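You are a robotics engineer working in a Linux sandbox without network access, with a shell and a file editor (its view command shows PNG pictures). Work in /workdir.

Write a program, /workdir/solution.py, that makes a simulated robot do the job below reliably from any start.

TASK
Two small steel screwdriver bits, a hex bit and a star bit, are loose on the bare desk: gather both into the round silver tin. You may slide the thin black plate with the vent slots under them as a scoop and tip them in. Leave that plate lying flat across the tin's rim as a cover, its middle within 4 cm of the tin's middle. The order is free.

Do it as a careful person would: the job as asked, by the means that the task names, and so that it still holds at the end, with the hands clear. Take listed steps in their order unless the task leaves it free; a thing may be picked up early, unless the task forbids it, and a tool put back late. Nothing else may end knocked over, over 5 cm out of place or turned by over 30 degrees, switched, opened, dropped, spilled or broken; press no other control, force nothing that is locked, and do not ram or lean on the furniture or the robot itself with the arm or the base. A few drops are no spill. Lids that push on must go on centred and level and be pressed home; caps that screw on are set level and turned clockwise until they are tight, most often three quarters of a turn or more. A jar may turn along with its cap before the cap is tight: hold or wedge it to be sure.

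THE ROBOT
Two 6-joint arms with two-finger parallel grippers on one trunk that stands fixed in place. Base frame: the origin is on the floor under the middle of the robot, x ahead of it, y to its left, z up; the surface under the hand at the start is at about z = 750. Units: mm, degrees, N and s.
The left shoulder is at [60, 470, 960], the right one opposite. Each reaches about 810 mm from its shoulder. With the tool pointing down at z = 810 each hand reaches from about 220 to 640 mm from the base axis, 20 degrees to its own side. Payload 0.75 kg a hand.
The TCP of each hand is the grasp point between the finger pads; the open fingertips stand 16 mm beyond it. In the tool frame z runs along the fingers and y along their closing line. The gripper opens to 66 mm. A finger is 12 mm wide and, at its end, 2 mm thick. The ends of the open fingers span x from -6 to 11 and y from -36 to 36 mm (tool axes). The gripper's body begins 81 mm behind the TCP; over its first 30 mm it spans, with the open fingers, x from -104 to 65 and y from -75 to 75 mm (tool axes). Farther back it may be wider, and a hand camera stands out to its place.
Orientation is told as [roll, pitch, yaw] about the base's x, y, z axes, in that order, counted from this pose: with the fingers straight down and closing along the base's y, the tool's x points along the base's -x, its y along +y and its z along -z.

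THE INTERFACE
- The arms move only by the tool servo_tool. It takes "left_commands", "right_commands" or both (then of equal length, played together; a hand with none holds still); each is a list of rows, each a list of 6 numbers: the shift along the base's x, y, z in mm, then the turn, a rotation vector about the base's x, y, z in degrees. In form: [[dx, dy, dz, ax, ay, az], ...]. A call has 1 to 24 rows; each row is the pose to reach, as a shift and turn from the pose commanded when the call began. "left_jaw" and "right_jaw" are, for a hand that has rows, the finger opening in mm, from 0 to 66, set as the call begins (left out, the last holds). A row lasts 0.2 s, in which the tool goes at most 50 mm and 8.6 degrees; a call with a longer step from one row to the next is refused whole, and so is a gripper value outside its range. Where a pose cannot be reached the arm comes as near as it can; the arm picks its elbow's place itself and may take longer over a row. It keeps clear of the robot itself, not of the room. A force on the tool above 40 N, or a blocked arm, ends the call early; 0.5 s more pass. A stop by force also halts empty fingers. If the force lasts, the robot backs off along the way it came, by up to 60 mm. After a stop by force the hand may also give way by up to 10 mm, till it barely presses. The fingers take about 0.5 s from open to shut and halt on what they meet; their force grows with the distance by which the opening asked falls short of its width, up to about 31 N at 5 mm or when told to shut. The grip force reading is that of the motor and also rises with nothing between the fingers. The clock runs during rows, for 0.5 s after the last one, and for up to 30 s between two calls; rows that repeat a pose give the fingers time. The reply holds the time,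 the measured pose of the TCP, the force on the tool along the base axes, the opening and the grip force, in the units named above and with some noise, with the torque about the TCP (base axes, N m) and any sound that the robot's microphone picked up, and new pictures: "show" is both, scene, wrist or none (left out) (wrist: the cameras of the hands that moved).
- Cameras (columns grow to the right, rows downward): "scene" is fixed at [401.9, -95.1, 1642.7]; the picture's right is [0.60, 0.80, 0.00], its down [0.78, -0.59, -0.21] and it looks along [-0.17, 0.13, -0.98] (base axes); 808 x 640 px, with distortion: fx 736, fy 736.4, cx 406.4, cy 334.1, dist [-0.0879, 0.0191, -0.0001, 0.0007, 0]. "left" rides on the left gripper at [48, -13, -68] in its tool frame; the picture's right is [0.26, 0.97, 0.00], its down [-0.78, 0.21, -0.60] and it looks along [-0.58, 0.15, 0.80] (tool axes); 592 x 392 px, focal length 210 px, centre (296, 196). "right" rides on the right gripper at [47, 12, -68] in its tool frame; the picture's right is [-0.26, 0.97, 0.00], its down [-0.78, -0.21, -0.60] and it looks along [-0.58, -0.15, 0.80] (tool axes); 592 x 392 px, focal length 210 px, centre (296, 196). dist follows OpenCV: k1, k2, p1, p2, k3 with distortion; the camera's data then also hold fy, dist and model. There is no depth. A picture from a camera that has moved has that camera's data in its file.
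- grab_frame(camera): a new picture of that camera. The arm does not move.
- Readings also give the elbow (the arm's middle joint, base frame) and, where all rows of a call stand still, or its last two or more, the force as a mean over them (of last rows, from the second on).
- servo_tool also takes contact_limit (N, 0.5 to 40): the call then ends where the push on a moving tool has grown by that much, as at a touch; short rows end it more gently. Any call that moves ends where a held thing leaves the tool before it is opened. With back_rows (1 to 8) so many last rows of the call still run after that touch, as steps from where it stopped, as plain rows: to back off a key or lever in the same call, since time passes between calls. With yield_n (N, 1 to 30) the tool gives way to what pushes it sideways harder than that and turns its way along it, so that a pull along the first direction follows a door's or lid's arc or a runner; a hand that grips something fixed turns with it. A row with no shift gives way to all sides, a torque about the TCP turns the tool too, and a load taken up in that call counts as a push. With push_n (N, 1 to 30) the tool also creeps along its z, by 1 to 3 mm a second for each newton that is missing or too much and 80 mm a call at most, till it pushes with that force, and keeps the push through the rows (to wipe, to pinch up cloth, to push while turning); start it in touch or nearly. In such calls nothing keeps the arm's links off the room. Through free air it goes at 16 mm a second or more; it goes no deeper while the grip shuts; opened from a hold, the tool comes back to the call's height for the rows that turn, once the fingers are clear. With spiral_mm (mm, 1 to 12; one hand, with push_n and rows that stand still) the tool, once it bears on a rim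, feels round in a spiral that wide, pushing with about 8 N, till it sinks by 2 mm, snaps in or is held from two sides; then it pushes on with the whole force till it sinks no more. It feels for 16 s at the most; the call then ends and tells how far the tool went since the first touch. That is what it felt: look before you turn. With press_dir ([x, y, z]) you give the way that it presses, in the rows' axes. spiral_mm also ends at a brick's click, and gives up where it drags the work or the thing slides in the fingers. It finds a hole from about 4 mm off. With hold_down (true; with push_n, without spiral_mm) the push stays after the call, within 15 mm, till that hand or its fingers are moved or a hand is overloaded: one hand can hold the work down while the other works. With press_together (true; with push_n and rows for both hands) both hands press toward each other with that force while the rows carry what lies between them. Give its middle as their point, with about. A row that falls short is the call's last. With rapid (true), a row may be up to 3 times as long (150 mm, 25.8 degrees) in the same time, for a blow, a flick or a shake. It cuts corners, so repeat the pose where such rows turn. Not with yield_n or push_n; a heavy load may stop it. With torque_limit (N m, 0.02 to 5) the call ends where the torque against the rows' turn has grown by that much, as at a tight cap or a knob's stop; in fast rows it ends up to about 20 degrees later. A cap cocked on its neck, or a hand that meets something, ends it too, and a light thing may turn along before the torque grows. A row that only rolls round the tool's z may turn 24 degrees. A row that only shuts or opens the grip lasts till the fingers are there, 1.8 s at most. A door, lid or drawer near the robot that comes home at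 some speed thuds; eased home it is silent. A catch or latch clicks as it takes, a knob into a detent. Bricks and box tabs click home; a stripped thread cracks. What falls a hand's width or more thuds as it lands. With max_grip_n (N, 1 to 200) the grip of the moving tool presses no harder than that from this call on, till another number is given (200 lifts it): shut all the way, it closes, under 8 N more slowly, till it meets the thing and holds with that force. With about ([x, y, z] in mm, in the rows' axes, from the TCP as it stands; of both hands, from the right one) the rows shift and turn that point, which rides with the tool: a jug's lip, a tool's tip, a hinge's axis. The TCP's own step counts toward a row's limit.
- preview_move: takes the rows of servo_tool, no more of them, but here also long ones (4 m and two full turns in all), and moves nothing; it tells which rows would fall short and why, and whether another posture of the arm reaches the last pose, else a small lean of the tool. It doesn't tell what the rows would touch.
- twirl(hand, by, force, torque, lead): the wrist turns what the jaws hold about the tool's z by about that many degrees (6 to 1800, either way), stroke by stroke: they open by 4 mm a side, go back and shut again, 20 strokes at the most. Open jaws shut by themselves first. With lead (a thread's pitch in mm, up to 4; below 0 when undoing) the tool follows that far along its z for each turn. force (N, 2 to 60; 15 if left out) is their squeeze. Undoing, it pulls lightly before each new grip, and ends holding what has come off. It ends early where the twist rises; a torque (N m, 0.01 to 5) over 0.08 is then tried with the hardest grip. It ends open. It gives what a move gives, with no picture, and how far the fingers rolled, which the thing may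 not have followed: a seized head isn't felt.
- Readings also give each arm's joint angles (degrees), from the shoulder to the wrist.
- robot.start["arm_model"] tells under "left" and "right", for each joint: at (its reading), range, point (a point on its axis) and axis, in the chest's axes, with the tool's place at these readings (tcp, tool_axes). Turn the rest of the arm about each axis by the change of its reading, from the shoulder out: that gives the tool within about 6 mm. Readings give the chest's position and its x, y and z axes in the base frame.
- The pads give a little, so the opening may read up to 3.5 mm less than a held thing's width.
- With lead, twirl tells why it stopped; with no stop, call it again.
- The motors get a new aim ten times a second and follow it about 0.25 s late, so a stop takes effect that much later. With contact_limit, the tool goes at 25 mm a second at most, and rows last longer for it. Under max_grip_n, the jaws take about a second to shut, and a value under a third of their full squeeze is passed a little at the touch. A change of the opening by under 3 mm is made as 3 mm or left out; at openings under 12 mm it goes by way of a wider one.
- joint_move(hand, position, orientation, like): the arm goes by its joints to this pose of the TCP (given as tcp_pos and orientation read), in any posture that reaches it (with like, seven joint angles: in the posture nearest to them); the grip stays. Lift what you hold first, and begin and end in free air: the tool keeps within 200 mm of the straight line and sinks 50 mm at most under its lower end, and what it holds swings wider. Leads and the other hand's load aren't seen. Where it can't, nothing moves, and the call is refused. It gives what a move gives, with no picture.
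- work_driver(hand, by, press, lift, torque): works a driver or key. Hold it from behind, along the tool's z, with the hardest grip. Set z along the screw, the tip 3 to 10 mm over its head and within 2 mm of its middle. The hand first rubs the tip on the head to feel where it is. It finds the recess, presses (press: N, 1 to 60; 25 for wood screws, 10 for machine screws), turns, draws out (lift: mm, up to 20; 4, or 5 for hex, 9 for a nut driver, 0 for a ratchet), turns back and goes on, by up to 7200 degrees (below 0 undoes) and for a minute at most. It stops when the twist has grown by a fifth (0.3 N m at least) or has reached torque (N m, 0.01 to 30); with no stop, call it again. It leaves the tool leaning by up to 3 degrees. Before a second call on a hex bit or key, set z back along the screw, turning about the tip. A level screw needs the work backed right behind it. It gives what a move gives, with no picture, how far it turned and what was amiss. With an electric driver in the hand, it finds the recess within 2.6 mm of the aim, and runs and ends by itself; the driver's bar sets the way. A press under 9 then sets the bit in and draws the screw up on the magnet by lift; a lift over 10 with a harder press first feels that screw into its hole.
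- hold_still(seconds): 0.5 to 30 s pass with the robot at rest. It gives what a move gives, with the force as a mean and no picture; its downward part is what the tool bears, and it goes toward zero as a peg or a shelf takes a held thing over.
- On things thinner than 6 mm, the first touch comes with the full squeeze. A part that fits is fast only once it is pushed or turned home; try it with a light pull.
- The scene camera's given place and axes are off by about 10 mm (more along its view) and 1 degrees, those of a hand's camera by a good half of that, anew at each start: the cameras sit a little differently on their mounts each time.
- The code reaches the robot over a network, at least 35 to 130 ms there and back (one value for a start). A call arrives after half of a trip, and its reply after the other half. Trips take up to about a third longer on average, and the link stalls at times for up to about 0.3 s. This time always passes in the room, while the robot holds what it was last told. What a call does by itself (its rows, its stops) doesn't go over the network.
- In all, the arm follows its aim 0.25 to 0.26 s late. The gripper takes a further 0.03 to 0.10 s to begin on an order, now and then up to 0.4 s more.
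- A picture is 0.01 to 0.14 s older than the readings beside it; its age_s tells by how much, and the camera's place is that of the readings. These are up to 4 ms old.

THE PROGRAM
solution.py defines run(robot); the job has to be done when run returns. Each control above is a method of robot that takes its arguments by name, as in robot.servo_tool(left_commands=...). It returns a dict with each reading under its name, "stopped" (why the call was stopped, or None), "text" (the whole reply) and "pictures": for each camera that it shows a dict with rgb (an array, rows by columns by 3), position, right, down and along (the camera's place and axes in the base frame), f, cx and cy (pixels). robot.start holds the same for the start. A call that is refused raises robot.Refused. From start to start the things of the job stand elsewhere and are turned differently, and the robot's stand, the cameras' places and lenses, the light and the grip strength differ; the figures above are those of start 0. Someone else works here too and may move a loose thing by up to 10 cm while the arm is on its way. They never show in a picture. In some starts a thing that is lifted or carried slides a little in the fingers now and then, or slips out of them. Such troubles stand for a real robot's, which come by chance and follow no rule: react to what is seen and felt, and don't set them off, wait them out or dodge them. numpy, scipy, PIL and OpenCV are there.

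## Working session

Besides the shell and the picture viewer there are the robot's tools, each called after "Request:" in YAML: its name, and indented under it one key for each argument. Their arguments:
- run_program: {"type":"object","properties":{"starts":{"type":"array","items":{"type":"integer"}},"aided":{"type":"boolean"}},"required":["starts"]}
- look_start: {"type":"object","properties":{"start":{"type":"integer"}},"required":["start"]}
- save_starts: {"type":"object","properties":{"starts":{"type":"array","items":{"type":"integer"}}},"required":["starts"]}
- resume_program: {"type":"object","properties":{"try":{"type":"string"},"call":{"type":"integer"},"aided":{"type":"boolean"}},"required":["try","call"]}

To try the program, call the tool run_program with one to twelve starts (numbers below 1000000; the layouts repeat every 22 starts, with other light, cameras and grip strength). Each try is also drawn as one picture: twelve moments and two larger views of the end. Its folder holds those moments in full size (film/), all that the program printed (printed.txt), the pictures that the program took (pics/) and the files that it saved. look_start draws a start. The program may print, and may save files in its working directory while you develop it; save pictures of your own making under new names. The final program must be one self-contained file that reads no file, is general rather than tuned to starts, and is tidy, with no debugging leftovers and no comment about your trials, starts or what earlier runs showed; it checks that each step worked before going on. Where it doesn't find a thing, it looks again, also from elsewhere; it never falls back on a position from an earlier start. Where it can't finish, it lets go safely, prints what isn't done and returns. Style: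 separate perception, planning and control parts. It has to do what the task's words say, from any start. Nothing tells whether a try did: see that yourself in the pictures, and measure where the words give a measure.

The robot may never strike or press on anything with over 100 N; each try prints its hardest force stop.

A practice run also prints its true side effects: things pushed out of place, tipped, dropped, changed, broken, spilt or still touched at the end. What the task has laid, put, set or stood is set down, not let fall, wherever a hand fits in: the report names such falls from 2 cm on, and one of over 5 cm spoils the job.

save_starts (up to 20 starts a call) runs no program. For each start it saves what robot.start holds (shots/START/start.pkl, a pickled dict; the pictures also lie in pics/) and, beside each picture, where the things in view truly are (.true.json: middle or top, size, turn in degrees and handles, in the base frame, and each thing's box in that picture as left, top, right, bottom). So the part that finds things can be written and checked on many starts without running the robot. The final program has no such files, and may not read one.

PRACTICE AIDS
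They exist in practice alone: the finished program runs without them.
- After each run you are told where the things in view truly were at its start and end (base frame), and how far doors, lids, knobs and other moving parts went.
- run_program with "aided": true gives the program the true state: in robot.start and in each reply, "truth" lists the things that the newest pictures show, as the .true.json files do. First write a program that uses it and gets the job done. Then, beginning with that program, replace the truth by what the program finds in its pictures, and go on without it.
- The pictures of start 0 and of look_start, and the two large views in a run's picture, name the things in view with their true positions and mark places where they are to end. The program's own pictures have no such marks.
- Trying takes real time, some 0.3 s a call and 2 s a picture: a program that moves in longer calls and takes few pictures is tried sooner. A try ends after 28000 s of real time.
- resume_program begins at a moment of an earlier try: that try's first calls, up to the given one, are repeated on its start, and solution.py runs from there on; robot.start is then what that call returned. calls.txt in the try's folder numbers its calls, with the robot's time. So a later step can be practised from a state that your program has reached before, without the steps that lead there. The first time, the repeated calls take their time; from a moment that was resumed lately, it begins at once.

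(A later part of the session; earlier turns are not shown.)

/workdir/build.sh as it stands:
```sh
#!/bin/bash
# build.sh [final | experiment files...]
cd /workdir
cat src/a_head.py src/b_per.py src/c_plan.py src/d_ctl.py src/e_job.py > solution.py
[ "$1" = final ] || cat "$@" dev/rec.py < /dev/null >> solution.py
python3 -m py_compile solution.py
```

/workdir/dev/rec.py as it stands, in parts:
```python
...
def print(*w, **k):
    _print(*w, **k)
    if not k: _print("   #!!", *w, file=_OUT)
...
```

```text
truly, at the end (base frame, mm): screw tin middle [425.0, -61.0, 764.0], turned 92.0 degrees; star bit middle [446.0, -46.0, 754.0], turned -142.0 degrees; memory cover middle [424.0, -66.0, 778.0], turned -67.0 degrees; plain netbook left touchpad button middle [285.0, 428.0, 775.0], slid to -0.0 (shut 0.0, open 1.0); plain netbook right touchpad button middle [304.0, 393.0, 775.0], slid to -0.0 (shut 0.0, open 1.0); plain netbook top cover middle [365.0, 449.0, 765.0], turned -61.0 degrees; plain netbook middle [370.0, 452.0, 761.0], turned -61.0 degrees; spare netbook keyboard middle [385.0, -530.0, 752.0], turned -86.0 degrees; plain netbook power button middle [478.0, 389.0, 776.0], slid to -0.0 (shut 0.0, open 1.0); plain netbook lid middle [498.0, 522.0, 843.0], turned to 134.3 degrees (shut 0.0, open 115.0); toothbrush middle [442.0, -283.0, 756.0], turned 21.0 degrees; dusting brush middle [418.0, -231.0, 756.0], turned 23.0 degrees; long flat screwdriver middle [484.0, -316.0, 763.0], turned 30.0 degrees; stickered netbook lid middle [548.0, 218.0, 782.0], turned to -0.0 degrees (shut 0.0, open 115.0); stickered netbook top cover middle [543.0, 217.0, 765.0], turned -80.0 degrees; stickered netbook middle [555.0, 219.0, 762.0], turned -80.0 degrees
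truly, parts that move: stickered netbook right touchpad button slides from 0 (shut) to 1 (open) mm: -0 at the start, -0 to -0 on the way, -0 at the end; stickered netbook left touchpad button slides from 0 (shut) to 1 (open) mm: -0 at the start, -0 to -0 on the way, -0 at the end; stickered netbook lid turns from 0 (shut) to 115 (open) degrees: -0 at the start, -0 to -0 on the way, -0 at the end; plain netbook right touchpad button slides from 0 (shut) to 1 (open) mm: -0 at the start, -0 to -0 on the way, -0 at the end; plain netbook power button slides from 0 (shut) to 1 (open) mm: -0 at the start, -0 to -0 on the way, -0 at the end; plain netbook left touchpad button slides from 0 (shut) to 1 (open) mm: -0 at the start, -0 to -0 on the way, -0 at the end; plain netbook lid turns from 0 (shut) to 115 (open) degrees: 134.3 at the start, 134.3 to 134.3 on the way, 134.3 at the end; power supply switch turns from -12 (shut) to 12 (open) degrees: -12 at the start, -12 to -12 on the way, -12 at the end
Trying again: the left arm was stopped: stopped in row 6 (left hand): the held thing left the tool; the commanded pose is now the measured one.
Trying again: the left arm was stopped: stopped in row 6 (left hand): the held thing left the tool; the commanded pose is now the measured one.

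start 97: the program ran to its end; ended at 171 s after 120 calls; force stops 0; side effects: none; picture: runs/031_start97/film.png
truly, at the start (base frame, mm): hex bit middle [446.0, -90.0, 752.0], turned -90.0 degrees; screw tin middle [333.0, 81.0, 764.0], turned -91.0 degrees; star bit middle [416.0, 100.0, 752.0], turned -90.0 degrees; memory cover middle [350.0, 180.0, 751.0], turned -90.0 degrees; rubber pad middle [344.0, 53.0, 753.0], turned -6.0 degrees; dusting brush middle [418.0, -181.0, 756.0], turned 23.0 degrees; stickered netbook left touchpad button middle [452.0, 271.0, 775.0], slid to -0.0 (shut 0.0, open 1.0); stickered netbook right touchpad button middle [459.0, 231.0, 775.0], slid to -0.0 (shut 0.0, open 1.0); toothbrush middle [442.0, -233.0, 756.0], turned 21.0 degrees; stickered netbook lid middle [548.0, 268.0, 782.0], turned to -0.0 degrees (shut 0.0, open 115.0); stickered netbook top cover middle [543.0, 267.0, 765.0], turned -80.0 degrees; plain netbook right touchpad button middle [304.0, 443.0, 775.0], slid to -0.0 (shut 0.0, open 1.0); stickered netbook middle [555.0, 269.0, 762.0], turned -80.0 degrees; long flat screwdriver middle [484.0, -266.0, 763.0], turned 30.0 degrees; plain netbook power button middle [478.0, 439.0, 776.0], slid to -0.0 (shut 0.0, open 1.0); plain netbook left touchpad button middle [285.0, 478.0, 775.0], slid to -0.0 (shut 0.0, open 1.0)
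truly, at the end (base frame, mm): screw tin middle [335.0, 74.0, 764.0], turned -112.0 degrees; memory cover middle [327.0, 77.0, 778.0], turned -99.0 degrees; plain netbook right touchpad button middle [304.0, 443.0, 775.0], slid to -0.0 (shut 0.0, open 1.0); plain netbook left touchpad button middle [285.0, 478.0, 775.0], slid to -0.0 (shut 0.0, open 1.0); plain netbook top cover middle [365.0, 499.0, 765.0], turned -61.0 degrees; plain netbook middle [370.0, 502.0, 761.0], turned -61.0 degrees; spare netbook keyboard middle [385.0, -480.0, 752.0], turned -86.0 degrees; plain netbook power button middle [478.0, 439.0, 776.0], slid to -0.0 (shut 0.0, open 1.0); stickered netbook left touchpad button middle [452.0, 271.0, 775.0], slid to -0.0 (shut 0.0, open 1.0); plain netbook lid middle [498.0, 572.0, 843.0], turned to 134.3 degrees (shut 0.0, open 115.0); stickered netbook right touchpad button middle [459.0, 231.0, 775.0], slid to -0.0 (shut 0.0, open 1.0); toothbrush middle [442.0, -233.0, 756.0], turned 21.0 degrees; dusting brush middle [418.0, -181.0, 756.0], turned 23.0 degrees; stickered netbook lid middle [548.0, 268.0, 782.0], turned to -0.0 degrees (shut 0.0, open 115.0); stickered netbook top cover middle [543.0, 267.0, 765.0], turned -80.0 degrees; stickered netbook middle [555.0, 269.0, 762.0], turned -80.0 degrees
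truly, parts that move: stickered netbook left touchpad button slides from 0 (shut) to 1 (open) mm: -0 at the start, -0 to -0 on the way, -0 at the end; stickered netbook right touchpad button slides from 0 (shut) to 1 (open) mm: -0 at the start, -0 to -0 on the way, -0 at the end; stickered netbook lid turns from 0 (shut) to 115 (open) degrees: -0 at the start, -0 to -0 on the way, -0 at the end; plain netbook right touchpad button slides from 0 (shut) to 1 (open) mm: -0 at the start, -0 to -0 on the way, -0 at the end; plain netbook power button slides from 0 (shut) to 1 (open) mm: -0 at the start, -0 to -0 on the way, -0 at the end; plain netbook left touchpad button slides from 0 (shut) to 1 (open) mm: -0 at the start, -0 to -0 on the way, -0 at the end; plain netbook lid turns from 0 (shut) to 115 (open) degrees: 134.3 at the start, 134.3 to 134.3 on the way, 134.3 at the end; power supply switch turns from -12 (shut) to 12 (open) degrees: -12 at the start, -12 to -12 on the way, -12 at the end

start 98: the program ran to its end; ended at 939 s after 555 calls; force stops 2, the hardest at 40 N; side effects: none; picture: runs/031_start98/film.png
truly, at the start (base frame, mm): hex bit middle [446.0, -140.0, 752.0], turned -90.0 degrees; screw tin middle [385.0, -16.0, 764.0], turned 94.0 degrees; star bit middle [416.0, 50.0, 752.0], turned -90.0 degrees; memory cover middle [350.0, 130.0, 751.0], turned -90.0 degrees; stickered netbook right touchpad button middle [459.0, 181.0, 775.0], slid to -0.0 (shut 0.0, open 1.0); stickered netbook left touchpad button middle [452.0, 221.0, 775.0], slid to -0.0 (shut 0.0, open 1.0); dusting brush middle [418.0, -231.0, 756.0], turned 23.0 degrees; rubber pad middle [372.0, 11.0, 753.0], turned 179.0 degrees; toothbrush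 middle [442.0, -283.0, 756.0], turned 21.0 degrees; plain netbook right touchpad button middle [304.0, 393.0, 775.0], slid to -0.0 (shut 0.0, open 1.0); stickered netbook lid middle [548.0, 218.0, 782.0], turned to -0.0 degrees (shut 0.0, open 115.0); stickered netbook top cover middle [543.0, 217.0, 765.0], turned -80.0 degrees; stickered netbook middle [555.0, 219.0, 762.0], turned -80.0 degrees; plain netbook left touchpad button middle [285.0, 428.0, 775.0], slid to -0.0 (shut 0.0, open 1.0); long flat screwdriver middle [484.0, -316.0, 763.0], turned 30.0 degrees; plain netbook power button middle [478.0, 389.0, 776.0], slid to -0.0 (shut 0.0, open 1.0)
truly, at the end (base frame, mm): screw tin middle [381.0, -17.0, 764.0], turned 94.0 degrees; star bit middle [350.0, -29.0, 753.0], turned -145.0 degrees; memory cover middle [380.0, -4.0, 778.0], turned -80.0 degrees; plain netbook left touchpad button middle [285.0, 428.0, 775.0], slid to -0.0 (shut 0.0, open 1.0); plain netbook right touchpad button middle [304.0, 393.0, 775.0], slid to -0.0 (shut 0.0, open 1.0); plain netbook top cover middle [365.0, 449.0, 765.0], turned -61.0 degrees; plain netbook middle [370.0, 452.0, 761.0], turned -61.0 degrees; spare netbook keyboard middle [385.0, -530.0, 752.0], turned -86.0 degrees; plain netbook lid middle [498.0, 522.0, 843.0], turned to 134.3 degrees (shut 0.0, open 115.0); plain netbook power button middle [478.0, 389.0, 776.0], slid to -0.0 (shut 0.0, open 1.0); toothbrush middle [442.0, -283.0, 756.0], turned 21.0 degrees; stickered netbook left touchpad button middle [452.0, 221.0, 775.0], slid to -0.0 (shut 0.0, open 1.0); dusting brush middle [418.0, -231.0, 756.0], turned 23.0 degrees; stickered netbook right touchpad button middle [459.0, 181.0, 775.0],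 slid to -0.0 (shut 0.0, open 1.0); long flat screwdriver middle [484.0, -316.0, 763.0], turned 30.0 degrees; stickered netbook lid middle [548.0, 218.0, 782.0], turned to -0.0 degrees (shut 0.0, open 115.0)
truly, parts that move: stickered netbook right touchpad button slides from 0 (shut) to 1 (open) mm: -0 at the start, -0 to -0 on the way, -0 at the end; stickered netbook left touchpad button slides from 0 (shut) to 1 (open) mm: -0 at the start, -0 to -0 on the way, -0 at the end; plain netbook right touchpad button slides from 0 (shut) to 1 (open) mm: -0 at the start, -0 to -0 on the way, -0 at the end; stickered netbook lid turns from 0 (shut) to 115 (open) degrees: -0 at the start, -0 to -0 on the way, -0 at the end; plain netbook left touchpad button slides from 0 (shut) to 1 (open) mm: -0 at the start, -0 to -0 on the way, -0 at the end; plain netbook power button slides from 0 (shut) to 1 (open) mm: -0 at the start, -0 to -0 on the way, -0 at the end; plain netbook lid turns from 0 (shut) to 115 (open) degrees: 134.3 at the start, 134.3 to 134.3 on the way, 134.3 at the end; voltage dial turns from 0 (shut) to 240 (open) degrees: 0 at the start, 0 to 0 on the way, 0 at the end
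Trying again: the left arm was stopped: stopped in row 1 (left hand): the force on the tool passed its limit at 40 N (the readings are from after the stop); the commanded pose is now the measured one.
Trying again: the right arm was stopped: stopped in row 1 (right hand): the force on the tool passed its limit at 40 N (the readings are from after the stop); the commanded pose is now the measured one.
Trying again: the left arm was stopped: stopped in row 5 (left hand): the held thing left the tool; the commanded pose is now the measured one.
Trying again: the left arm was stopped: stopped in row 5 (left hand): the held thing left the tool; the commanded pose is now the measured one.
Trying again: the tin is not under the plate.
Trying again: the plate is nowhere to be seen.
Trying again: the plate is nowhere to be seen.
Trying again: the plate is nowhere to be seen.
Trying again: the plate is nowhere to be seen.
Trying again: the plate is nowhere to be seen.
Trying again: the plate is nowhere to be seen.
Trying again: the plate is nowhere to be seen.
Trying again: the plate is nowhere to be seen.
Trying again: the plate is nowhere to be seen.
Trying again: the plate is nowhere to be seen.
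Trying again: the plate is nowhere to be seen.
Trying again: the plate is nowhere to be seen.
Trying again: the plate is nowhere to be seen.
Not done: the plate does not cover the tin.

start 99: the program ran to its end; ended at 145 s after 99 calls; force stops 0; side effects: none; picture: runs/031_start99/film.png
truly, at the start (base frame, mm): hex bit middle [446.0, -140.0, 752.0], turned -90.0 degrees; screw tin middle [407.0, -19.0, 764.0], turned 92.0 degrees; star bit middle [416.0, 50.0, 752.0], turned -90.0 degrees; memory cover middle [350.0, 130.0, 751.0], turned -90.0 degrees; dusting brush middle [418.0, -231.0, 756.0], turned 23.0 degrees; stickered netbook right touchpad button middle [459.0, 182.0, 775.0], slid to -0.0 (shut 0.0, open 1.0); stickered netbook left touchpad button middle [452.0, 221.0, 775.0], slid to -0.0 (shut 0.0, open 1.0); toothbrush middle [442.0, -283.0, 756.0], turned 21.0 degrees; rubber pad middle [395.0, 9.0, 753.0], turned 177.0 degrees; stickered netbook lid middle [548.0, 218.0, 782.0], turned to -0.0 degrees (shut 0.0, open 115.0); stickered netbook top cover middle [543.0, 217.0, 765.0], turned -80.0 degrees; plain netbook right touchpad button middle [304.0, 393.0, 775.0], slid to -0.0 (shut 0.0, open 1.0); long flat screwdriver middle [484.0, -316.0, 763.0], turned 30.0 degrees; stickered netbook middle [555.0, 219.0, 762.0], turned -80.0 degrees; plain netbook left touchpad button middle [285.0, 428.0, 775.0], slid to -0.0 (shut 0.0, open 1.0); plain netbook power button middle [478.0, 390.0, 776.0], slid to -0.0 (shut 0.0, open 1.0)
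truly, at the end (base frame, mm): screw tin middle [407.0, -19.0, 764.0], turned 92.0 degrees; memory cover middle [409.0, -20.0, 778.0], turned -68.0 degrees; plain netbook left touchpad button middle [285.0, 428.0, 775.0], slid to -0.0 (shut 0.0, open 1.0); plain netbook right touchpad button middle [304.0, 393.0, 775.0], slid to -0.0 (shut 0.0, open 1.0); plain netbook top cover middle [365.0, 449.0, 765.0], turned -61.0 degrees; plain netbook middle [370.0, 452.0, 761.0], turned -61.0 degrees; spare netbook keyboard middle [385.0, -530.0, 752.0], turned -86.0 degrees; plain netbook power button middle [478.0, 390.0, 776.0], slid to -0.0 (shut 0.0, open 1.0); plain netbook lid middle [498.0, 522.0, 843.0], turned to 134.3 degrees (shut 0.0, open 115.0); toothbrush middle [442.0, -283.0, 756.0], turned 21.0 degrees; dusting brush middle [418.0, -231.0, 756.0], turned 23.0 degrees; long flat screwdriver middle [484.0, -316.0, 763.0], turned 30.0 degrees; stickered netbook lid middle [548.0, 218.0, 782.0], turned to -0.0 degrees (shut 0.0, open 115.0); stickered netbook top cover middle [543.0, 217.0, 765.0], turned -80.0 degrees; stickered netbook middle [555.0, 219.0, 762.0], turned -80.0 degrees
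truly, parts that move: stickered netbook right touchpad button slides from 0 (shut) to 1 (open) mm: -0 at the start, -0 to -0 on the way, -0 at the end; stickered netbook left touchpad button slides from 0 (shut) to 1 (open) mm: -0 at the start, -0 to -0 on the way, -0 at the end; stickered netbook lid turns from 0 (shut) to 115 (open) degrees: -0 at the start, -0 to -0 on the way, -0 at the end; plain netbook right touchpad button slides from 0 (shut) to 1 (open) mm: -0 at the start, -0 to -0 on the way, -0 at the end; plain netbook left touchpad button slides from 0 (shut) to 1 (open) mm: -0 at the start, -0 to -0 on the way, -0 at the end; plain netbook power button slides from 0 (shut) to 1 (open) mm: -0 at the start, -0 to -0 on the way, -0 at the end; plain netbook lid turns from 0 (shut) to 115 (open) degrees: 134.3 at the start, 134.3 to 134.3 on the way, 134.3 at the end

start 100: the program ran to its end; ended at 162 s after 109 calls; force stops 0; side effects: none; picture: runs/031_start100/film.png
truly, at the start (base frame, mm): hex bit middle [446.0, -140.0, 752.0], turned -90.0 degrees; screw tin middle [398.0, -23.0, 764.0], turned -127.0 degrees; star bit middle [416.0, 50.0, 752.0], turned -90.0 degrees; memory cover middle [350.0, 130.0, 751.0], turned -90.0 degrees; stickered netbook right touchpad button middle [459.0, 181.0, 775.0], slid to -0.0 (shut 0.0, open 1.0); stickered netbook left touchpad button middle [452.0, 221.0, 775.0], slid to -0.0 (shut 0.0, open 1.0); rubber pad middle [390.0, -52.0, 753.0], turned -42.0 degrees; dusting brush middle [418.0, -231.0, 756.0], turned 23.0 degrees; stickered netbook lid middle [548.0, 218.0, 782.0], turned to -0.0 degrees (shut 0.0, open 115.0); stickered netbook top cover middle [543.0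, 217.0, 765.0], turned -80.0 degrees; plain netbook right touchpad button middle [304.0, 393.0, 775.0], slid to -0.0 (shut 0.0, open 1.0); stickered netbook middle [555.0, 219.0, 762.0], turned -80.0 degrees; toothbrush middle [442.0, -283.0, 756.0], turned 21.0 degrees; plain netbook left touchpad button middle [285.0, 428.0, 775.0], slid to -0.0 (shut 0.0, open 1.0); plain netbook power button middle [478.0, 389.0, 776.0], slid to -0.0 (shut 0.0, open 1.0); plain netbook top cover middle [365.0, 449.0, 765.0], turned -61.0 degrees
truly, at the end (base frame, mm): screw tin middle [398.0, -23.0, 764.0], turned -127.0 degrees; memory cover middle [398.0, -26.0, 778.0], turned -74.0 degrees; plain netbook left touchpad button middle [285.0, 428.0, 775.0], slid to -0.0 (shut 0.0, open 1.0); plain netbook right touchpad button middle [304.0, 393.0, 775.0], slid to -0.0 (shut 0.0, open 1.0); plain netbook top cover middle [365.0, 449.0, 765.0], turned -61.0 degrees; plain netbook middle [370.0, 452.0, 761.0], turned -61.0 degrees; spare netbook keyboard middle [385.0, -530.0, 752.0], turned -86.0 degrees; plain netbook power button middle [478.0, 389.0, 776.0], slid to -0.0 (shut 0.0, open 1.0); plain netbook lid middle [498.0, 522.0, 843.0], turned to 134.3 degrees (shut 0.0, open 115.0); toothbrush middle [442.0, -283.0, 756.0], turned 21.0 degrees; stickered netbook left touchpad button middle [452.0, 221.0, 775.0], slid to -0.0 (shut 0.0, open 1.0); dusting brush middle [418.0, -231.0, 756.0], turned 23.0 degrees; stickered netbook right touchpad button middle [459.0, 181.0, 775.0], slid to -0.0 (shut 0.0, open 1.0); long flat screwdriver middle [484.0, -316.0, 763.0], turned 30.0 degrees; stickered netbook lid middle [548.0, 218.0, 782.0], turned to -0.0 degrees (shut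 0.0, open 115.0); stickered netbook top cover middle [543.0, 217.0, 765.0], turned -80.0 degrees
truly, parts that move: stickered netbook right touchpad button slides from 0 (shut) to 1 (open) mm: -0 at the start, -0 to -0 on the way, -0 at the end; stickered netbook left touchpad button slides from 0 (shut) to 1 (open) mm: -0 at the start, -0 to -0 on the way, -0 at the end; stickered netbook lid turns from 0 (shut) to 115 (open) degrees: -0 at the start, -0 to -0 on the way, -0 at the end; plain netbook right touchpad button slides from 0 (shut) to 1 (open) mm: -0 at the start, -0 to -0 on the way, -0 at the end; plain netbook left touchpad button slides from 0 (shut) to 1 (open) mm: -0 at the start, -0 to -0 on the way, -0 at the end; plain netbook power button slides from 0 (shut) to 1 (open) mm: -0 at the start, -0 to -0 on the way, -0 at the end; plain netbook lid turns from 0 (shut) to 115 (open) degrees: 134.3 at the start, 134.3 to 134.3 on the way, 134.3 at the end

start 101: the program ran to its end; ended at 170 s after 106 calls; force stops 0; side effects: none; picture: runs/031_start101/film.png
truly, at the start (base frame, mm): hex bit middle [446.0, -140.0, 752.0], turned -90.0 degrees; screw tin middle [338.0, -111.0, 764.0], turned 6.0 degrees; star bit middle [416.0, 50.0, 752.0], turned -90.0 degrees; memory cover middle [350.0, 130.0, 751.0], turned -90.0 degrees; dusting brush middle [418.0, -231.0, 756.0], turned 23.0 degrees; rubber pad middle [365.0, -97.0, 753.0], turned 91.0 degrees; toothbrush middle [442.0, -283.0, 756.0], turned 21.0 degrees; long flat screwdriver middle [484.0, -316.0, 763.0], turned 30.0 degrees; charging plug middle [636.0, -210.0, 756.0], turned 8.0 degrees; spare netbook keyboard middle [385.0, -530.0, 752.0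], turned -86.0 degrees; stickered netbook lid middle [548.0, 218.0, 782.0], turned to -0.0 degrees (shut 0.0, open 115.0); stickered netbook top cover middle [543.0, 217.0, 765.0], turned -80.0 degrees; stickered netbook middle [555.0, 219.0, 762.0], turned -80.0 degrees; voltage dial middle [773.0, -222.0, 842.0], turned to 0.0 degrees (shut 0.0, open 240.0)
truly, at the end (base frame, mm): screw tin middle [338.0, -114.0, 764.0], turned 6.0 degrees; star bit middle [326.0, -120.0, 754.0], turned -162.0 degrees; memory cover middle [335.0, -111.0, 778.0], turned -97.0 degrees; plain netbook left touchpad button middle [285.0, 428.0, 775.0], slid to -0.0 (shut 0.0, open 1.0); plain netbook right touchpad button middle [304.0, 393.0, 775.0], slid to -0.0 (shut 0.0, open 1.0); plain netbook top cover middle [365.0, 449.0, 765.0], turned -61.0 degrees; plain netbook middle [370.0, 452.0, 761.0], turned -61.0 degrees; plain netbook power button middle [478.0, 389.0, 776.0], slid to -0.0 (shut 0.0, open 1.0); plain netbook lid middle [498.0, 522.0, 843.0], turned to 134.3 degrees (shut 0.0, open 115.0); spare netbook keyboard middle [385.0, -530.0, 752.0], turned -86.0 degrees; toothbrush middle [442.0, -283.0, 756.0], turned 21.0 degrees; dusting brush middle [418.0, -231.0, 756.0], turned 23.0 degrees; rubber pad middle [365.0, -99.0, 753.0], turned 91.0 degrees; long flat screwdriver middle [484.0, -316.0, 763.0], turned 30.0 degrees; stickered netbook lid middle [548.0, 218.0, 782.0], turned to -0.0 degrees (shut 0.0, open 115.0); stickered netbook top cover middle [543.0, 217.0, 765.0], turned -80.0 degrees
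truly, parts that move: stickered netbook lid turns from 0 (shut) to 115 (open) degrees: -0 at the start, -0 to -0 on the way, -0 at the end; voltage dial turns from 0 (shut) to 240 (open) degrees: 0 at the start, 0 to 0 on the way, 0 at the end; plain netbook left touchpad button slides from 0 (shut) to 1 (open) mm: -0 at the start, -0 to -0 on the way, -0 at the end; plain netbook right touchpad button slides from 0 (shut) to 1 (open) mm: -0 at the start, -0 to -0 on the way, -0 at the end; plain netbook power button slides from 0 (shut) to 1 (open) mm: -0 at the start, -0 to -0 on the way, -0 at the end; plain netbook lid turns from 0 (shut) to 115 (open) degrees: 134.3 at the start, 134.3 to 134.3 on the way, 134.3 at the end; power supply switch turns from -12 (shut) to 12 (open) degrees: -12 at the start, -12 to -12 on the way, -12 at the end; stickered netbook left touchpad button slides from 0 (shut) to 1 (open) mm: -0 at the start, -0 to -0 on the way, -0 at the end
```

View /workdir/runs/031_start98/film.png

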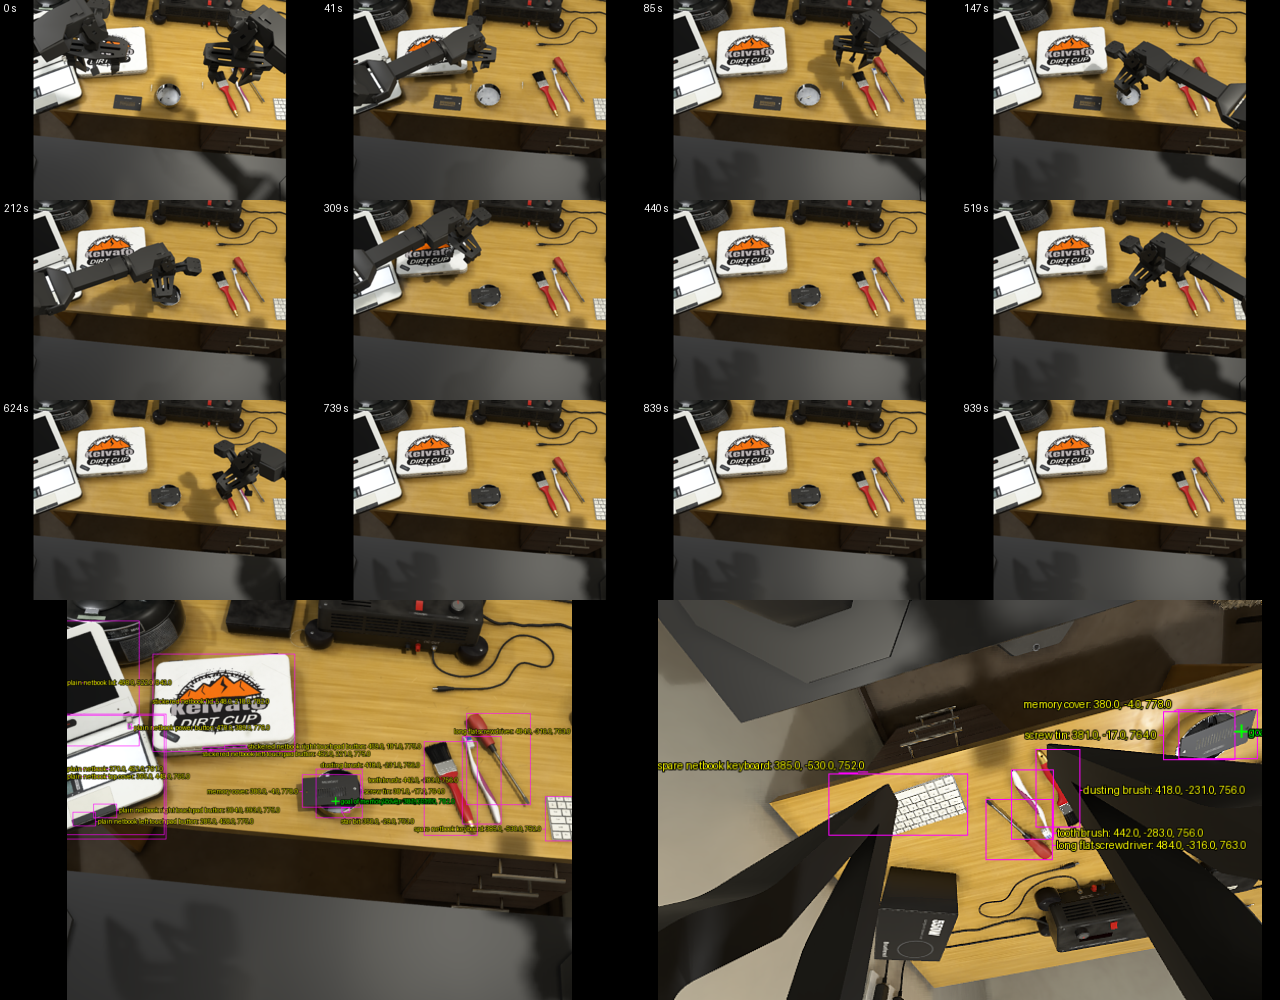

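```bash
cd /workdir && ls runs/031_start98 && ls runs/031_start98/pics | head -150 | tr '\n' ' ' && head -c 1500 runs/031_start98/calls.txt; cat tr.sh; cat dev/rec.py; cat dev/lib.py
```

```text
calls.txt
film
film.png
pics
printed.txt
solution.py
000_left.json 000_left.png 000_right.json 000_right.png 000_scene.json 000_scene.png 004_scene.json 004_scene.png 008_left.json 008_left.png 010_left.json 010_left.png 013_left.json 013_left.png 025_scene.json 025_scene.png 029_left.json 029_left.png 031_left.json 031_left.png 034_left.json 034_left.png 049_left.json 049_left.png 057_left.json 057_left.png 061_scene.json 061_scene.png 065_right.json 065_right.png 067_right.json 067_right.png 070_right.json 070_right.png 087_scene.json 087_scene.png 091_right.json 091_right.png 094_right.json 094_right.png 098_right.json 098_right.png 112_right.json 112_right.png 118_right.json 118_right.png 120_scene.json 120_scene.png 121_scene.json 121_scene.png 126_left.json 126_left.png 131_left.json 131_left.png 133_left.json 133_left.png 136_left.json 136_left.png 138_left.json 138_left.png 140_left.json 140_left.png 149_left.json 149_left.png 160_scene.json 160_scene.png 163_left.json 163_left.png 165_left.json 165_left.png 168_left.json 168_left.png 171_left.json 171_left.png 176_left.json 176_left.png 185_left.json 185_left.png 194_scene.json 194_scene.png 197_left.json 197_left.png 199_left.json 199_left.png 202_left.json 202_left.png 207_left.json 207_left.png 210_left.json 210_left.png 215_left.json 215_left.png 221_left.json 221_left.png 234_scene.json 234_scene.png 237_left.json 237_left.png 240_left.json 240_left.png 243_left.json 243_left.png 247_left.json 247_left.png 251_right.json 251_right.png 255_right.json 255_right.png 258_right.json 258_right.png 261_right.json 261_right.png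 263_scene.json 263_scene.png 266_left.json 266_left.png 269_left.json 269_left.png 272_left.json 272_left.png 276_left.json 276_left.png 280_right.json 280_right.png 283_right.json 283_right.png 287_right.json 287_right.png 290_right.json 290_right.png 292_scene.json 292_scene.png 295_left.json 295_left.png 298_left.json 298_left.png 301_left.json 301_left.png 304_left.json 304_left.png 309_right.json 309_right.png 312_right.json 312_right.png 315_right.json 315_right.png 318_right.json 318_right.png 321_scene.json 321_scene.png 1 3.5 s servo_tool
2 6.6 s servo_tool
3 6.7 s grab_frame
4 13.9 s servo_tool
5 15.1 s servo_tool
6 15.1 s grab_frame
7 18.4 s servo_tool
8 18.5 s grab_frame
9 19.8 s servo_tool
10 19.8 s grab_frame
11 21.1 s servo_tool
12 22.1 s servo_tool
13 23.0 s servo_tool
14 24.0 s servo_tool
15 24.9 s servo_tool
16 26.3 s servo_tool
17 28.4 s servo_tool
18 29.6 s servo_tool
19 34.4 s servo_tool
20 34.4 s grab_frame
21 41.4 s servo_tool
22 42.6 s servo_tool
23 42.6 s grab_frame
24 46.0 s servo_tool
25 46.0 s grab_frame
26 47.3 s servo_tool
27 47.4 s grab_frame
28 48.7 s servo_tool
29 49.7 s servo_tool
30 50.6 s servo_tool
31 51.6 s servo_tool
32 53.2 s servo_tool
33 54.9 s servo_tool
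34 56.0 s servo_tool
35 57.2 s servo_tool
36 59.4 s servo_tool
37 61.4 s servo_tool
38 62.5 s servo_tool
39 63.7 s servo_tool
40 63.7 s grab_frame
41 65.6 s servo_tool
42 67.2 s servo_tool
43 69.3 s servo_tool
44 70.3 s servo_tool
45 71.8 s servo_tool
46 71.8 s grab_frame
47 75.7 s servo_tool
48 78.7 s servo_tool
49 78.8 s grab_frame
50 85.3 s servo_tool
51 86.5 s servo_tool
52 86.5 s grab_frame
53 89.7 s servo_tool
54 89.8 s grab_frame
55 91.1 s servo_tool
56 91.2 s grab_frame
57 92.5 s servo_tool
58 93.5 s servo_tool
59 94.4 s servo_tool
60 95.4 s servo_tool
61 96.3 s servo_tool
62 97.2 s servo_tool
63 98.1 s servo_tool
64 99.1 s servo_tool
65 100.0 s servo_tool
66 101.6 s servo_tool
67 104.0 s servo_tool
68 105.0 s servo_tool
69 109.3 s servo_tool
70 109.4 s grab_frame
71 115.9 s servo_tool
72 117.1 s ser#!/bin/bash
# compact trace: tr.sh run [from] [to] [full]
d=/workdir/runs/$1; [ -d $d ] || d=$(ls -d /workdir/runs/$1* | head -1)
awk -v a=${2:-0} -v b=${3:-9999} '/^ *[0-9]+ /{n=$1} n>=a&&n<=b{ if($1=="err"){sub(/^ *err/," e");printf "%s",$0} else if($1=="#"){printf " %s",$0} else printf "\n%s",$0 } END{print ""}' $d/trace.txt | sed -E 's/\[ +/[/g; s/ +/ /g; s/ \]/]/g; s/\. / /g; s/\.\]/]/g; s/array//g; s/np\.(float|int)(64|32)//g; s/([0-9]\.[0-9]{2})[0-9]+/\1/g; s/(e \[[^ ]+ [^ ]+ [^ ]+) [^]]*\]/\1]/g; s/ g[01] / /; s/ t[0-9]+ / /' | if [ -z "$4" ]; then grep -E 'picture|#|stop|e \[[^ ]+ [^ ]+ -?([6-9]|[0-9]{2})' | cut -c1-260; else cut -c1-260; fi


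# ---- development recorder
import pickle as _pickle
np.set_printoptions(precision=1, suppress=True, linewidth=200)
_LOG = []
_OUT = open("trace.txt", "w")
def note(*words):
    print("   #", *words, file=_OUT)
_print = print
def print(*w, **k):
    _print(*w, **k)
    if not k: _print("   #!!", *w, file=_OUT)
class _Rec:
    def __init__(s, r): s._r = r; s.start = r.start; s.Refused = r.Refused; s.n = 0; _LOG.append(dict(r.start, n=0, kind="start"))
    def __getattr__(s, name):
        def f(**k):
            s.n += 1
            o = getattr(s._r, name)(**k)
            _LOG.append(dict(o, n=s.n, kind=name, args=k))
            if name == "grab_frame": print(f"{s.n:3d} picture {k['camera']}", file=_OUT)
            elif name == "servo_tool":
                h = "left" if "left_commands" in k else "right"; r = k[h + "_commands"]
                print(f"{s.n:3d} {h[0]} t{o['time']:.0f} p{np.array(o[h+'_tcp_pos'])} o{np.array(o[h+'_orientation'])} Fz{o[h+'_wrist_force'][2]} w{o[h+'_gripper_width']} g{o[h+'_grip_force']:.0f} {o['stopped'] or ''} {o.get('sound') or ''}", file=_OUT)
            return o
        return f
_look = Arm.look
def _look2(self, *a, **k):
    v = _look(self, *a, **k); _LOG[-1].update(cam=(v.pose.at, v.pose.axes), tool=(self.pose.at, self.pose.axes), opening=self.opening, desk_z=self.desk_z, side=self.side, mounts=len(self.mounts)); return v
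Arm.look = _look2
_move = Arm.move
def _move2(self, target, *a, **k):
    _move(self, target, *a, **k); e = target.step_to(self.pose); _LOG[-1].update(err=e)
    print("        err", e, file=_OUT)
Arm.move = _move2
def _fmt(r):
    if isinstance(r, list): return "[" + "; ".join(_fmt(x) for x in r[:5]) + "]"
    if isinstance(r, Pose): return f"{r.at} y{heading(r.axes[:,0]):.0f}" + (f" n{np.degrees(r.axes[:2,2])}" if r.axes[2,2] < 0.99999 else "")
    if isinstance(r, Sighting): return f"{_fmt(r.pose)} s{r.score:.2f}"
    if isinstance(r, Fit): return f"{_fmt(r.pose)} {r.matched.sum()}/{r.seen.sum()}"
    if isinstance(r, BitGrasp): return f"G(e{int(r.by_ends)} p{r.pitch} r{r.roll} o{r.opening} c{r.cost:.1f})"
    if isinstance(r, PlateGrasp): return f"P(p{r.pitch} a{r.along} c{r.cost:.1f})"
    return str(r)
def _spy(name, first=False):
    f = globals().get(name)
    if f is None: return
    def g(*a, **k):
        r = f(*a, **k); note(name, _fmt(r[:1] if first else r))
        _LOG[-1].setdefault("spy", []).append((name, _fmt(r), [(x.at, x.axes) if isinstance(x, Pose) else x for x in a if not isinstance(x, (View, Kinematics))]))
        return r
    globals()[name] = g
for _n in "find_bits find_tin fit_rim find_plate measure_plate track_plate count_bits_in_tin plan_plate_shift tin_has_left covers".split(): _spy(_n)
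_spy("plan_bit_grasps", True); _spy("plan_plate_grasps", True)
_run = run
def run(robot):
    try: _run(_Rec(robot))
    finally:
        _OUT.close(); _pickle.dump(_LOG, open("log.pkl", "wb"))
import sys,pickle,glob,json,os,time
import numpy as np
exec(''.join(open(f'/workdir/src/{n}.py').read() for n in ('a_head','b_per','c_plan','d_ctl')))
np.set_printoptions(precision=1,suppress=True,linewidth=200)
def load(run):
    run=f'/workdir/runs/{run}' if os.path.isdir(f'/workdir/runs/{run}') else glob.glob(f'/workdir/runs/{run}*')[0]
    return {o['n']:o for o in pickle.load(open(run+'/log.pkl','rb'))}
def view_of(o):
    if 'cam' not in o: return View(o['pictures']['scene'])
    v=View(o['pictures'][o['side']],Pose(*o['cam'])); return v.without_fingers(Pose(*o['tool']),o['opening'])
def kin_of(L,s):
    st=L[0];return Kinematics(st['arm_model'][s],Pose(np.array(st['chest position']),np.array(st['chest axes']).T))
def u8(a,sc=1):
    a=np.asarray(a,np.float32)
    if a.ndim==2:a=np.dstack([a*255]*3)
    a=a.clip(0,255).astype(np.uint8)[...,::-1].copy()
    return cv2.resize(a,None,fx=sc,fy=sc,interpolation=cv2.INTER_CUBIC if sc>1 else cv2.INTER_AREA) if sc!=1 else a
def sheet(ims,cols,labels=None,path='/tmp/m.png'):
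    h=max(i.shape[0] for i in ims);w=max(i.shape[1] for i in ims);out=[]
    for k,i in enumerate(ims):
        c=np.zeros((h+2,w+2,3),np.uint8);c[:i.shape[0],:i.shape[1]]=i
        if labels:cv2.putText(c,str(labels[k]),(3,14),0,0.45,(0,255,255),1)
        out.append(c)
    while len(out)%cols:out.append(out[0]*0)
    cv2.imwrite(path,np.vstack([np.hstack(out[i:i+cols]) for i in range(0,len(out),cols)]))
def truth(s):
    T={}
    for c in ['scene','left','right']:
        for t in json.load(open(f'/workdir/shots/{s}/pics/000_{c}.true.json'))['things']: T.setdefault(t['name'],t)
    return {k:np.array(T[n]['centre']) if n in T else None for k,n in dict(hex='hex bit',star='star bit',tin='screw tin',plate='memory cover').items()}
```

```bash
cd /workdir && cp -r src src_ctx8 && ./build.sh && wc -l solution.py
```

```text
1585 solution.py
```

Request:
run_program:
  starts: [98,97]

```text
start 98: the program ran to its end; ended at 186 s after 132 calls; force stops 0; side effects: none; picture: runs/032_start98/film.png
truly, at the start (base frame, mm): hex bit middle [446.0, -140.0, 752.0], turned -90.0 degrees; screw tin middle [385.0, -16.0, 764.0], turned 94.0 degrees; star bit middle [416.0, 50.0, 752.0], turned -90.0 degrees; memory cover middle [350.0, 130.0, 751.0], turned -90.0 degrees; stickered netbook right touchpad button middle [459.0, 181.0, 775.0], slid to -0.0 (shut 0.0, open 1.0); stickered netbook left touchpad button middle [452.0, 221.0, 775.0], slid to -0.0 (shut 0.0, open 1.0); dusting brush middle [418.0, -231.0, 756.0], turned 23.0 degrees; rubber pad middle [372.0, 11.0, 753.0], turned 179.0 degrees; toothbrush middle [442.0, -283.0, 756.0], turned 21.0 degrees; plain netbook right touchpad button middle [304.0, 393.0, 775.0], slid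 to -0.0 (shut 0.0, open 1.0); stickered netbook lid middle [548.0, 218.0, 782.0], turned to -0.0 degrees (shut 0.0, open 115.0); stickered netbook top cover middle [543.0, 217.0, 765.0], turned -80.0 degrees; stickered netbook middle [555.0, 219.0, 762.0], turned -80.0 degrees; plain netbook left touchpad button middle [285.0, 428.0, 775.0], slid to -0.0 (shut 0.0, open 1.0); long flat screwdriver middle [484.0, -316.0, 763.0], turned 30.0 degrees; plain netbook power button middle [478.0, 389.0, 776.0], slid to -0.0 (shut 0.0, open 1.0)
truly, at the end (base frame, mm): screw tin middle [385.0, -16.0, 764.0], turned 94.0 degrees; star bit middle [390.0, -8.0, 754.0], turned -149.0 degrees; memory cover middle [382.0, -18.0, 778.0], turned -79.0 degrees; plain netbook left touchpad button middle [285.0, 428.0, 775.0], slid to -0.0 (shut 0.0, open 1.0); plain netbook right touchpad button middle [304.0, 393.0, 775.0], slid to -0.0 (shut 0.0, open 1.0); plain netbook top cover middle [365.0, 449.0, 765.0], turned -61.0 degrees; plain netbook middle [370.0, 452.0, 761.0], turned -61.0 degrees; plain netbook lid middle [498.0, 522.0, 843.0], turned to 134.3 degrees (shut 0.0, open 115.0); plain netbook power button middle [478.0, 389.0, 776.0], slid to -0.0 (shut 0.0, open 1.0); spare netbook keyboard middle [385.0, -530.0, 752.0], turned -86.0 degrees; toothbrush middle [442.0, -283.0, 756.0], turned 21.0 degrees; stickered netbook left touchpad button middle [452.0, 221.0, 775.0], slid to -0.0 (shut 0.0, open 1.0); dusting brush middle [418.0, -231.0, 756.0], turned 23.0 degrees; stickered netbook right touchpad button middle [459.0, 181.0, 775.0], slid to -0.0 (shut 0.0, open 1.0); long flat screwdriver middle [484.0, -316.0, 763.0], turned 30.0 degrees; stickered netbook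 lid middle [548.0, 218.0, 782.0], turned to -0.0 degrees (shut 0.0, open 115.0)
truly, parts that move: stickered netbook right touchpad button slides from 0 (shut) to 1 (open) mm: -0 at the start, -0 to -0 on the way, -0 at the end; stickered netbook left touchpad button slides from 0 (shut) to 1 (open) mm: -0 at the start, -0 to -0 on the way, -0 at the end; plain netbook right touchpad button slides from 0 (shut) to 1 (open) mm: -0 at the start, -0 to -0 on the way, -0 at the end; stickered netbook lid turns from 0 (shut) to 115 (open) degrees: -0 at the start, -0 to -0 on the way, -0 at the end; plain netbook left touchpad button slides from 0 (shut) to 1 (open) mm: -0 at the start, -0 to -0 on the way, -0 at the end; plain netbook power button slides from 0 (shut) to 1 (open) mm: -0 at the start, -0 to -0 on the way, -0 at the end; plain netbook lid turns from 0 (shut) to 115 (open) degrees: 134.3 at the start, 134.3 to 134.3 on the way, 134.3 at the end
Trying again: the left arm was stopped: stopped in row 6 (left hand): the held thing left the tool; the commanded pose is now the measured one.

start 97: the program ran to its end; ended at 160 s after 109 calls; force stops 0; side effects: none; picture: runs/032_start97/film.png
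truly, at the start (base frame, mm): hex bit middle [446.0, -90.0, 752.0], turned -90.0 degrees; screw tin middle [333.0, 81.0, 764.0], turned -91.0 degrees; star bit middle [416.0, 100.0, 752.0], turned -90.0 degrees; memory cover middle [350.0, 180.0, 751.0], turned -90.0 degrees; rubber pad middle [344.0, 53.0, 753.0], turned -6.0 degrees; dusting brush middle [418.0, -181.0, 756.0], turned 23.0 degrees; stickered netbook left touchpad button middle [452.0, 271.0, 775.0], slid to -0.0 (shut 0.0, open 1.0); stickered netbook right touchpad button middle [459.0, 231.0, 775.0], slid to -0.0 (shut 0.0, open 1.0); toothbrush middle [442.0, -233.0, 756.0], turned 21.0 degrees; stickered netbook lid middle [548.0, 268.0, 782.0], turned to -0.0 degrees (shut 0.0, open 115.0); stickered netbook top cover middle [543.0, 267.0, 765.0], turned -80.0 degrees; plain netbook right touchpad button middle [304.0, 443.0, 775.0], slid to -0.0 (shut 0.0, open 1.0); stickered netbook middle [555.0, 269.0, 762.0], turned -80.0 degrees; long flat screwdriver middle [484.0, -266.0, 763.0], turned 30.0 degrees; plain netbook power button middle [478.0, 439.0, 776.0], slid to -0.0 (shut 0.0, open 1.0); plain netbook left touchpad button middle [285.0, 478.0, 775.0], slid to -0.0 (shut 0.0, open 1.0)
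truly, at the end (base frame, mm): screw tin middle [333.0, 80.0, 764.0], turned -90.0 degrees; memory cover middle [332.0, 80.0, 778.0], turned -94.0 degrees; plain netbook right touchpad button middle [304.0, 443.0, 775.0], slid to -0.0 (shut 0.0, open 1.0); plain netbook left touchpad button middle [285.0, 478.0, 775.0], slid to -0.0 (shut 0.0, open 1.0); plain netbook top cover middle [365.0, 499.0, 765.0], turned -61.0 degrees; plain netbook middle [370.0, 502.0, 761.0], turned -61.0 degrees; spare netbook keyboard middle [385.0, -480.0, 752.0], turned -86.0 degrees; plain netbook power button middle [478.0, 439.0, 776.0], slid to -0.0 (shut 0.0, open 1.0); stickered netbook left touchpad button middle [452.0, 271.0, 775.0], slid to -0.0 (shut 0.0, open 1.0); toothbrush middle [442.0, -233.0, 756.0], turned 21.0 degrees; plain netbook lid middle [498.0, 572.0, 843.0], turned to 134.3 degrees (shut 0.0, open 115.0); stickered netbook right touchpad button middle [459.0, 231.0, 775.0], slid to -0.0 (shut 0.0, open 1.0); dusting brush middle [418.0, -181.0, 756.0], turned 23.0 degrees; stickered netbook lid middle [548.0, 268.0, 782.0], turned to -0.0 degrees (shut 0.0, open 115.0); stickered netbook top cover middle [543.0, 267.0, 765.0], turned -80.0 degrees; stickered netbook middle [555.0, 269.0, 762.0], turned -80.0 degrees
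truly, parts that move: stickered netbook left touchpad button slides from 0 (shut) to 1 (open) mm: -0 at the start, -0 to -0 on the way, -0 at the end; stickered netbook right touchpad button slides from 0 (shut) to 1 (open) mm: -0 at the start, -0 to -0 on the way, -0 at the end; stickered netbook lid turns from 0 (shut) to 115 (open) degrees: -0 at the start, -0 to -0 on the way, -0 at the end; plain netbook right touchpad button slides from 0 (shut) to 1 (open) mm: -0 at the start, -0 to -0 on the way, -0 at the end; plain netbook power button slides from 0 (shut) to 1 (open) mm: -0 at the start, -0 to -0 on the way, -0 at the end; plain netbook left touchpad button slides from 0 (shut) to 1 (open) mm: -0 at the start, -0 to -0 on the way, -0 at the end; plain netbook lid turns from 0 (shut) to 115 (open) degrees: 134.3 at the start, 134.3 to 134.3 on the way, 134.3 at the end; power supply switch turns from -12 (shut) to 12 (open) degrees: -12 at the start, -12 to -12 on the way, -12 at the end
```

```bash
cd /workdir && cat > solution.py <<'E'
def run(robot):
    s = robot.start
    for k, v in s.items():
        if k.startswith(("left_t", "left_o", "left_w", "left_g", "left_f", "right_t", "right_o", "right_w", "right_g", "right_f", "stopped", "time")):
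            print(k, v, end="; ")
E
./tr.sh 032_start98 0 22 full | cut -c1-200; sed -n 72,215p runs/031_start98/calls.txt | tr '\n' ';' | sed 's/servo_tool/s/g; s/grab_frame/G/g'
```

```text
 1 l p[229.1 388 1016.7] o[0.3 0 0] Fz3.1 w66.1 e [-1 -2.2 -3.3]
 2 r p[229 -385.8 1014.5] o[-0.2 0.3 0] Fz2.5 w66.1 e [-0.9 4.2 -5.5]
 3 picture scene # find_tin [404 -22 777] y0 s1.00 # find_bits [[442 48.2 752] y-0 s0.44; [468.5 -145 752] y-1 s0.39] # plan_bit_grasps [G(e0 p-6 r0 o20.0 c4.3)] # plan_bit_grasps [G(e0 p-26 r10 o13.0
 4 l p[453.6 49.6 854.6] o[0.3 -5.8 -0.3] Fz-1.2 w66.1 e [2.8 1.5 2.7]
 5 l p[449.3 49.4 822] o[0.2 -5.8 -0.2] Fz4.9 w66.1 e [-1.5 1.3 0.1]
 6 picture left # find_bits [[412 41.7 752] y1 s0.41] # find_tin None # fit_rim [381.5 -23.2 785.1] y0 n[-0 6.4] 40/40 # find_plate [488 119.7 751.5]]
 7 l p[420.7 43.4 789.3] o[-4.8 3.8 0.4] Fz3.5 w19.9 e [-1.2 0.3 -1]
 8 picture left # find_bits [[415 43.5 752] y1 s0.44]
 9 l p[425.1 44.6 777] o[-5.1 4.1 0.8] Fz3.8 w19.9 e [0.2 -0.5 -0.3]
 10 picture left # find_bits [[415.5 43.9 752] y1 s0.19]
 11 l p[425 45.6 771.5] o[-5.3 4 1] Fz6.6 w19.9 e [-0.4 0.2 1.2]
 12 l p[425 45.5 771.4] o[-5.3 4 1] Fz9.5 w19.9 e [0 -0.1 2.4]
 13 l p[425.1 45.2 771.4] o[-5.3 3.9 1.1] Fz12.8 w20.3 e [0.1 -0.3 2.5]
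 14 l p[425.1 45.1 771.4] o[-5.4 3.9 1.1] Fz15.1 w20.6 g2 e [0 -0.1 2.5]
 15 l p[427.8 46.4 771.1] o[-5.6 3.8 1.2] Fz13.0 w3.1 g24 
 16 l p[427.4 47.6 804.5] o[-5.1 4 1.3] Fz-8.4 w3.1 g24 e [-0.4 1.2 -9.1]
 17 l p[427.6 46.2 814.2] o[-5.5 4 1.3] Fz-8.2 w3.1 g24 e [-0.2 -0.2 0.6]
 18 l p[424.4 40.7 814] o[-5.7 2 -5.8] Fz-3.7 w3.1 g24 e [-1 -1.2 -0.3]
 19 l p[416.8 24.8 815.7] o[-3.7 -5.2 -35.2] Fz-4.1 w3.1 g24 e [0.2 0.1 1.2]
 20 l p[408 7.3 815.6] o[-0.2 -10.5 -56.7] Fz-4.2 w3.1 g24 e [0.1 -0.2 0.8]
 21 l p[399.5 -9.5 813.4] o[0.1 -9.6 -56.8] Fz1.1 w3.1 g24 e [0.4 0.1 -1.7]
 22 l p[392.2 -22.6 815.1] o[0.1 -9.7 -57.2] Fz1.1 w3.1 g24 e [-0.5 -0.4 -0.2]
72 117.1 s s;73 117.1 s G;74 120.2 s s;75 121.2 s s;76 121.2 s G;77 122.5 s s;78 123.5 s s;79 123.5 s G;80 124.9 s s;81 125.8 s s;82 126.8 s s;83 127.9 s s;84 128.9 s s;85 130.5 s s;86 132.2 s s;87 133.2 s s;88 134.4 s s;89 136.1 s s;90 137.7 s s;91 137.8 s G;92 139.6 s s;93 141.3 s s;94 143.4 s s;95 146.8 s s;96 146.8 s G;97 152.8 s s;98 152.8 s G;99 155.1 s G;100 159.2 s s;101 162.1 s s;102 163.3 s s;103 163.3 s G;104 165.3 s s;105 166.3 s s;106 168.6 s s;107 169.8 s s;108 169.9 s G;109 171.4 s s;110 171.5 s G;111 173.5 s s;112 173.5 s G;113 174.8 s s;114 174.9 s G;115 176.2 s s;116 176.3 s G;117 177.6 s s;118 178.6 s s;119 179.7 s s;120 180.6 s s;121 181.6 s s;122 182.6 s s;123 183.5 s s;124 183.6 s G;125 185.3 s s;126 187.1 s s;127 188.2 s s;128 190.0 s s;129 192.3 s s;130 193.9 s s;131 195.2 s s;132 196.2 s s;133 201.2 s s;134 201.2 s G;135 207.2 s s;136 208.4 s s;137 208.4 s G;138 211.8 s s;139 211.8 s G;140 215.1 s s;141 215.1 s G;142 216.4 s s;143 217.4 s s;144 217.4 s G;145 218.8 s s;146 219.7 s s;147 220.7 s s;148 221.6 s s;149 221.7 s G;150 222.8 s s;151 223.8 s s;152 224.8 s s;153 225.7 s s;154 226.7 s s;155 227.7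 s s;156 228.6 s s;157 228.7 s G;158 230.6 s s;159 232.5 s s;160 233.9 s s;161 235.2 s s;162 236.4 s s;163 239.4 s s;164 242.3 s s;165 242.4 s G;166 248.3 s s;167 249.5 s s;168 249.6 s G;169 253.1 s s;170 253.2 s G;171 256.7 s s;172 256.7 s G;173 258.2 s s;174 259.2 s s;175 260.2 s s;176 261.1 s s;177 261.2 s G;178 262.5 s s;179 263.4 s s;180 263.5 s G;181 264.6 s s;182 265.6 s s;183 266.6 s s;184 267.5 s s;185 267.6 s G;186 269.2 s s;187 270.8 s s;188 272.0 s s;189 273.4 s s;190 273.4 s G;191 274.8 s s;192 276.1 s s;193 277.7 s s;194 278.7 s s;195 279.6 s s;196 280.6 s s;197 281.6 s s;198 283.1 s s;199 285.1 s s;200 288.1 s s;201 291.0 s s;202 291.1 s G;203 296.5 s s;204 297.6 s s;205 297.7 s G;206 300.9 s s;207 302.0 s s;208 302.1 s G;209 305.1 s s;210 306.2 s s;211 306.3 s G;212 309.3 s s;213 310.4 s s;214 310.5 s G;215 316.3 s s;
```

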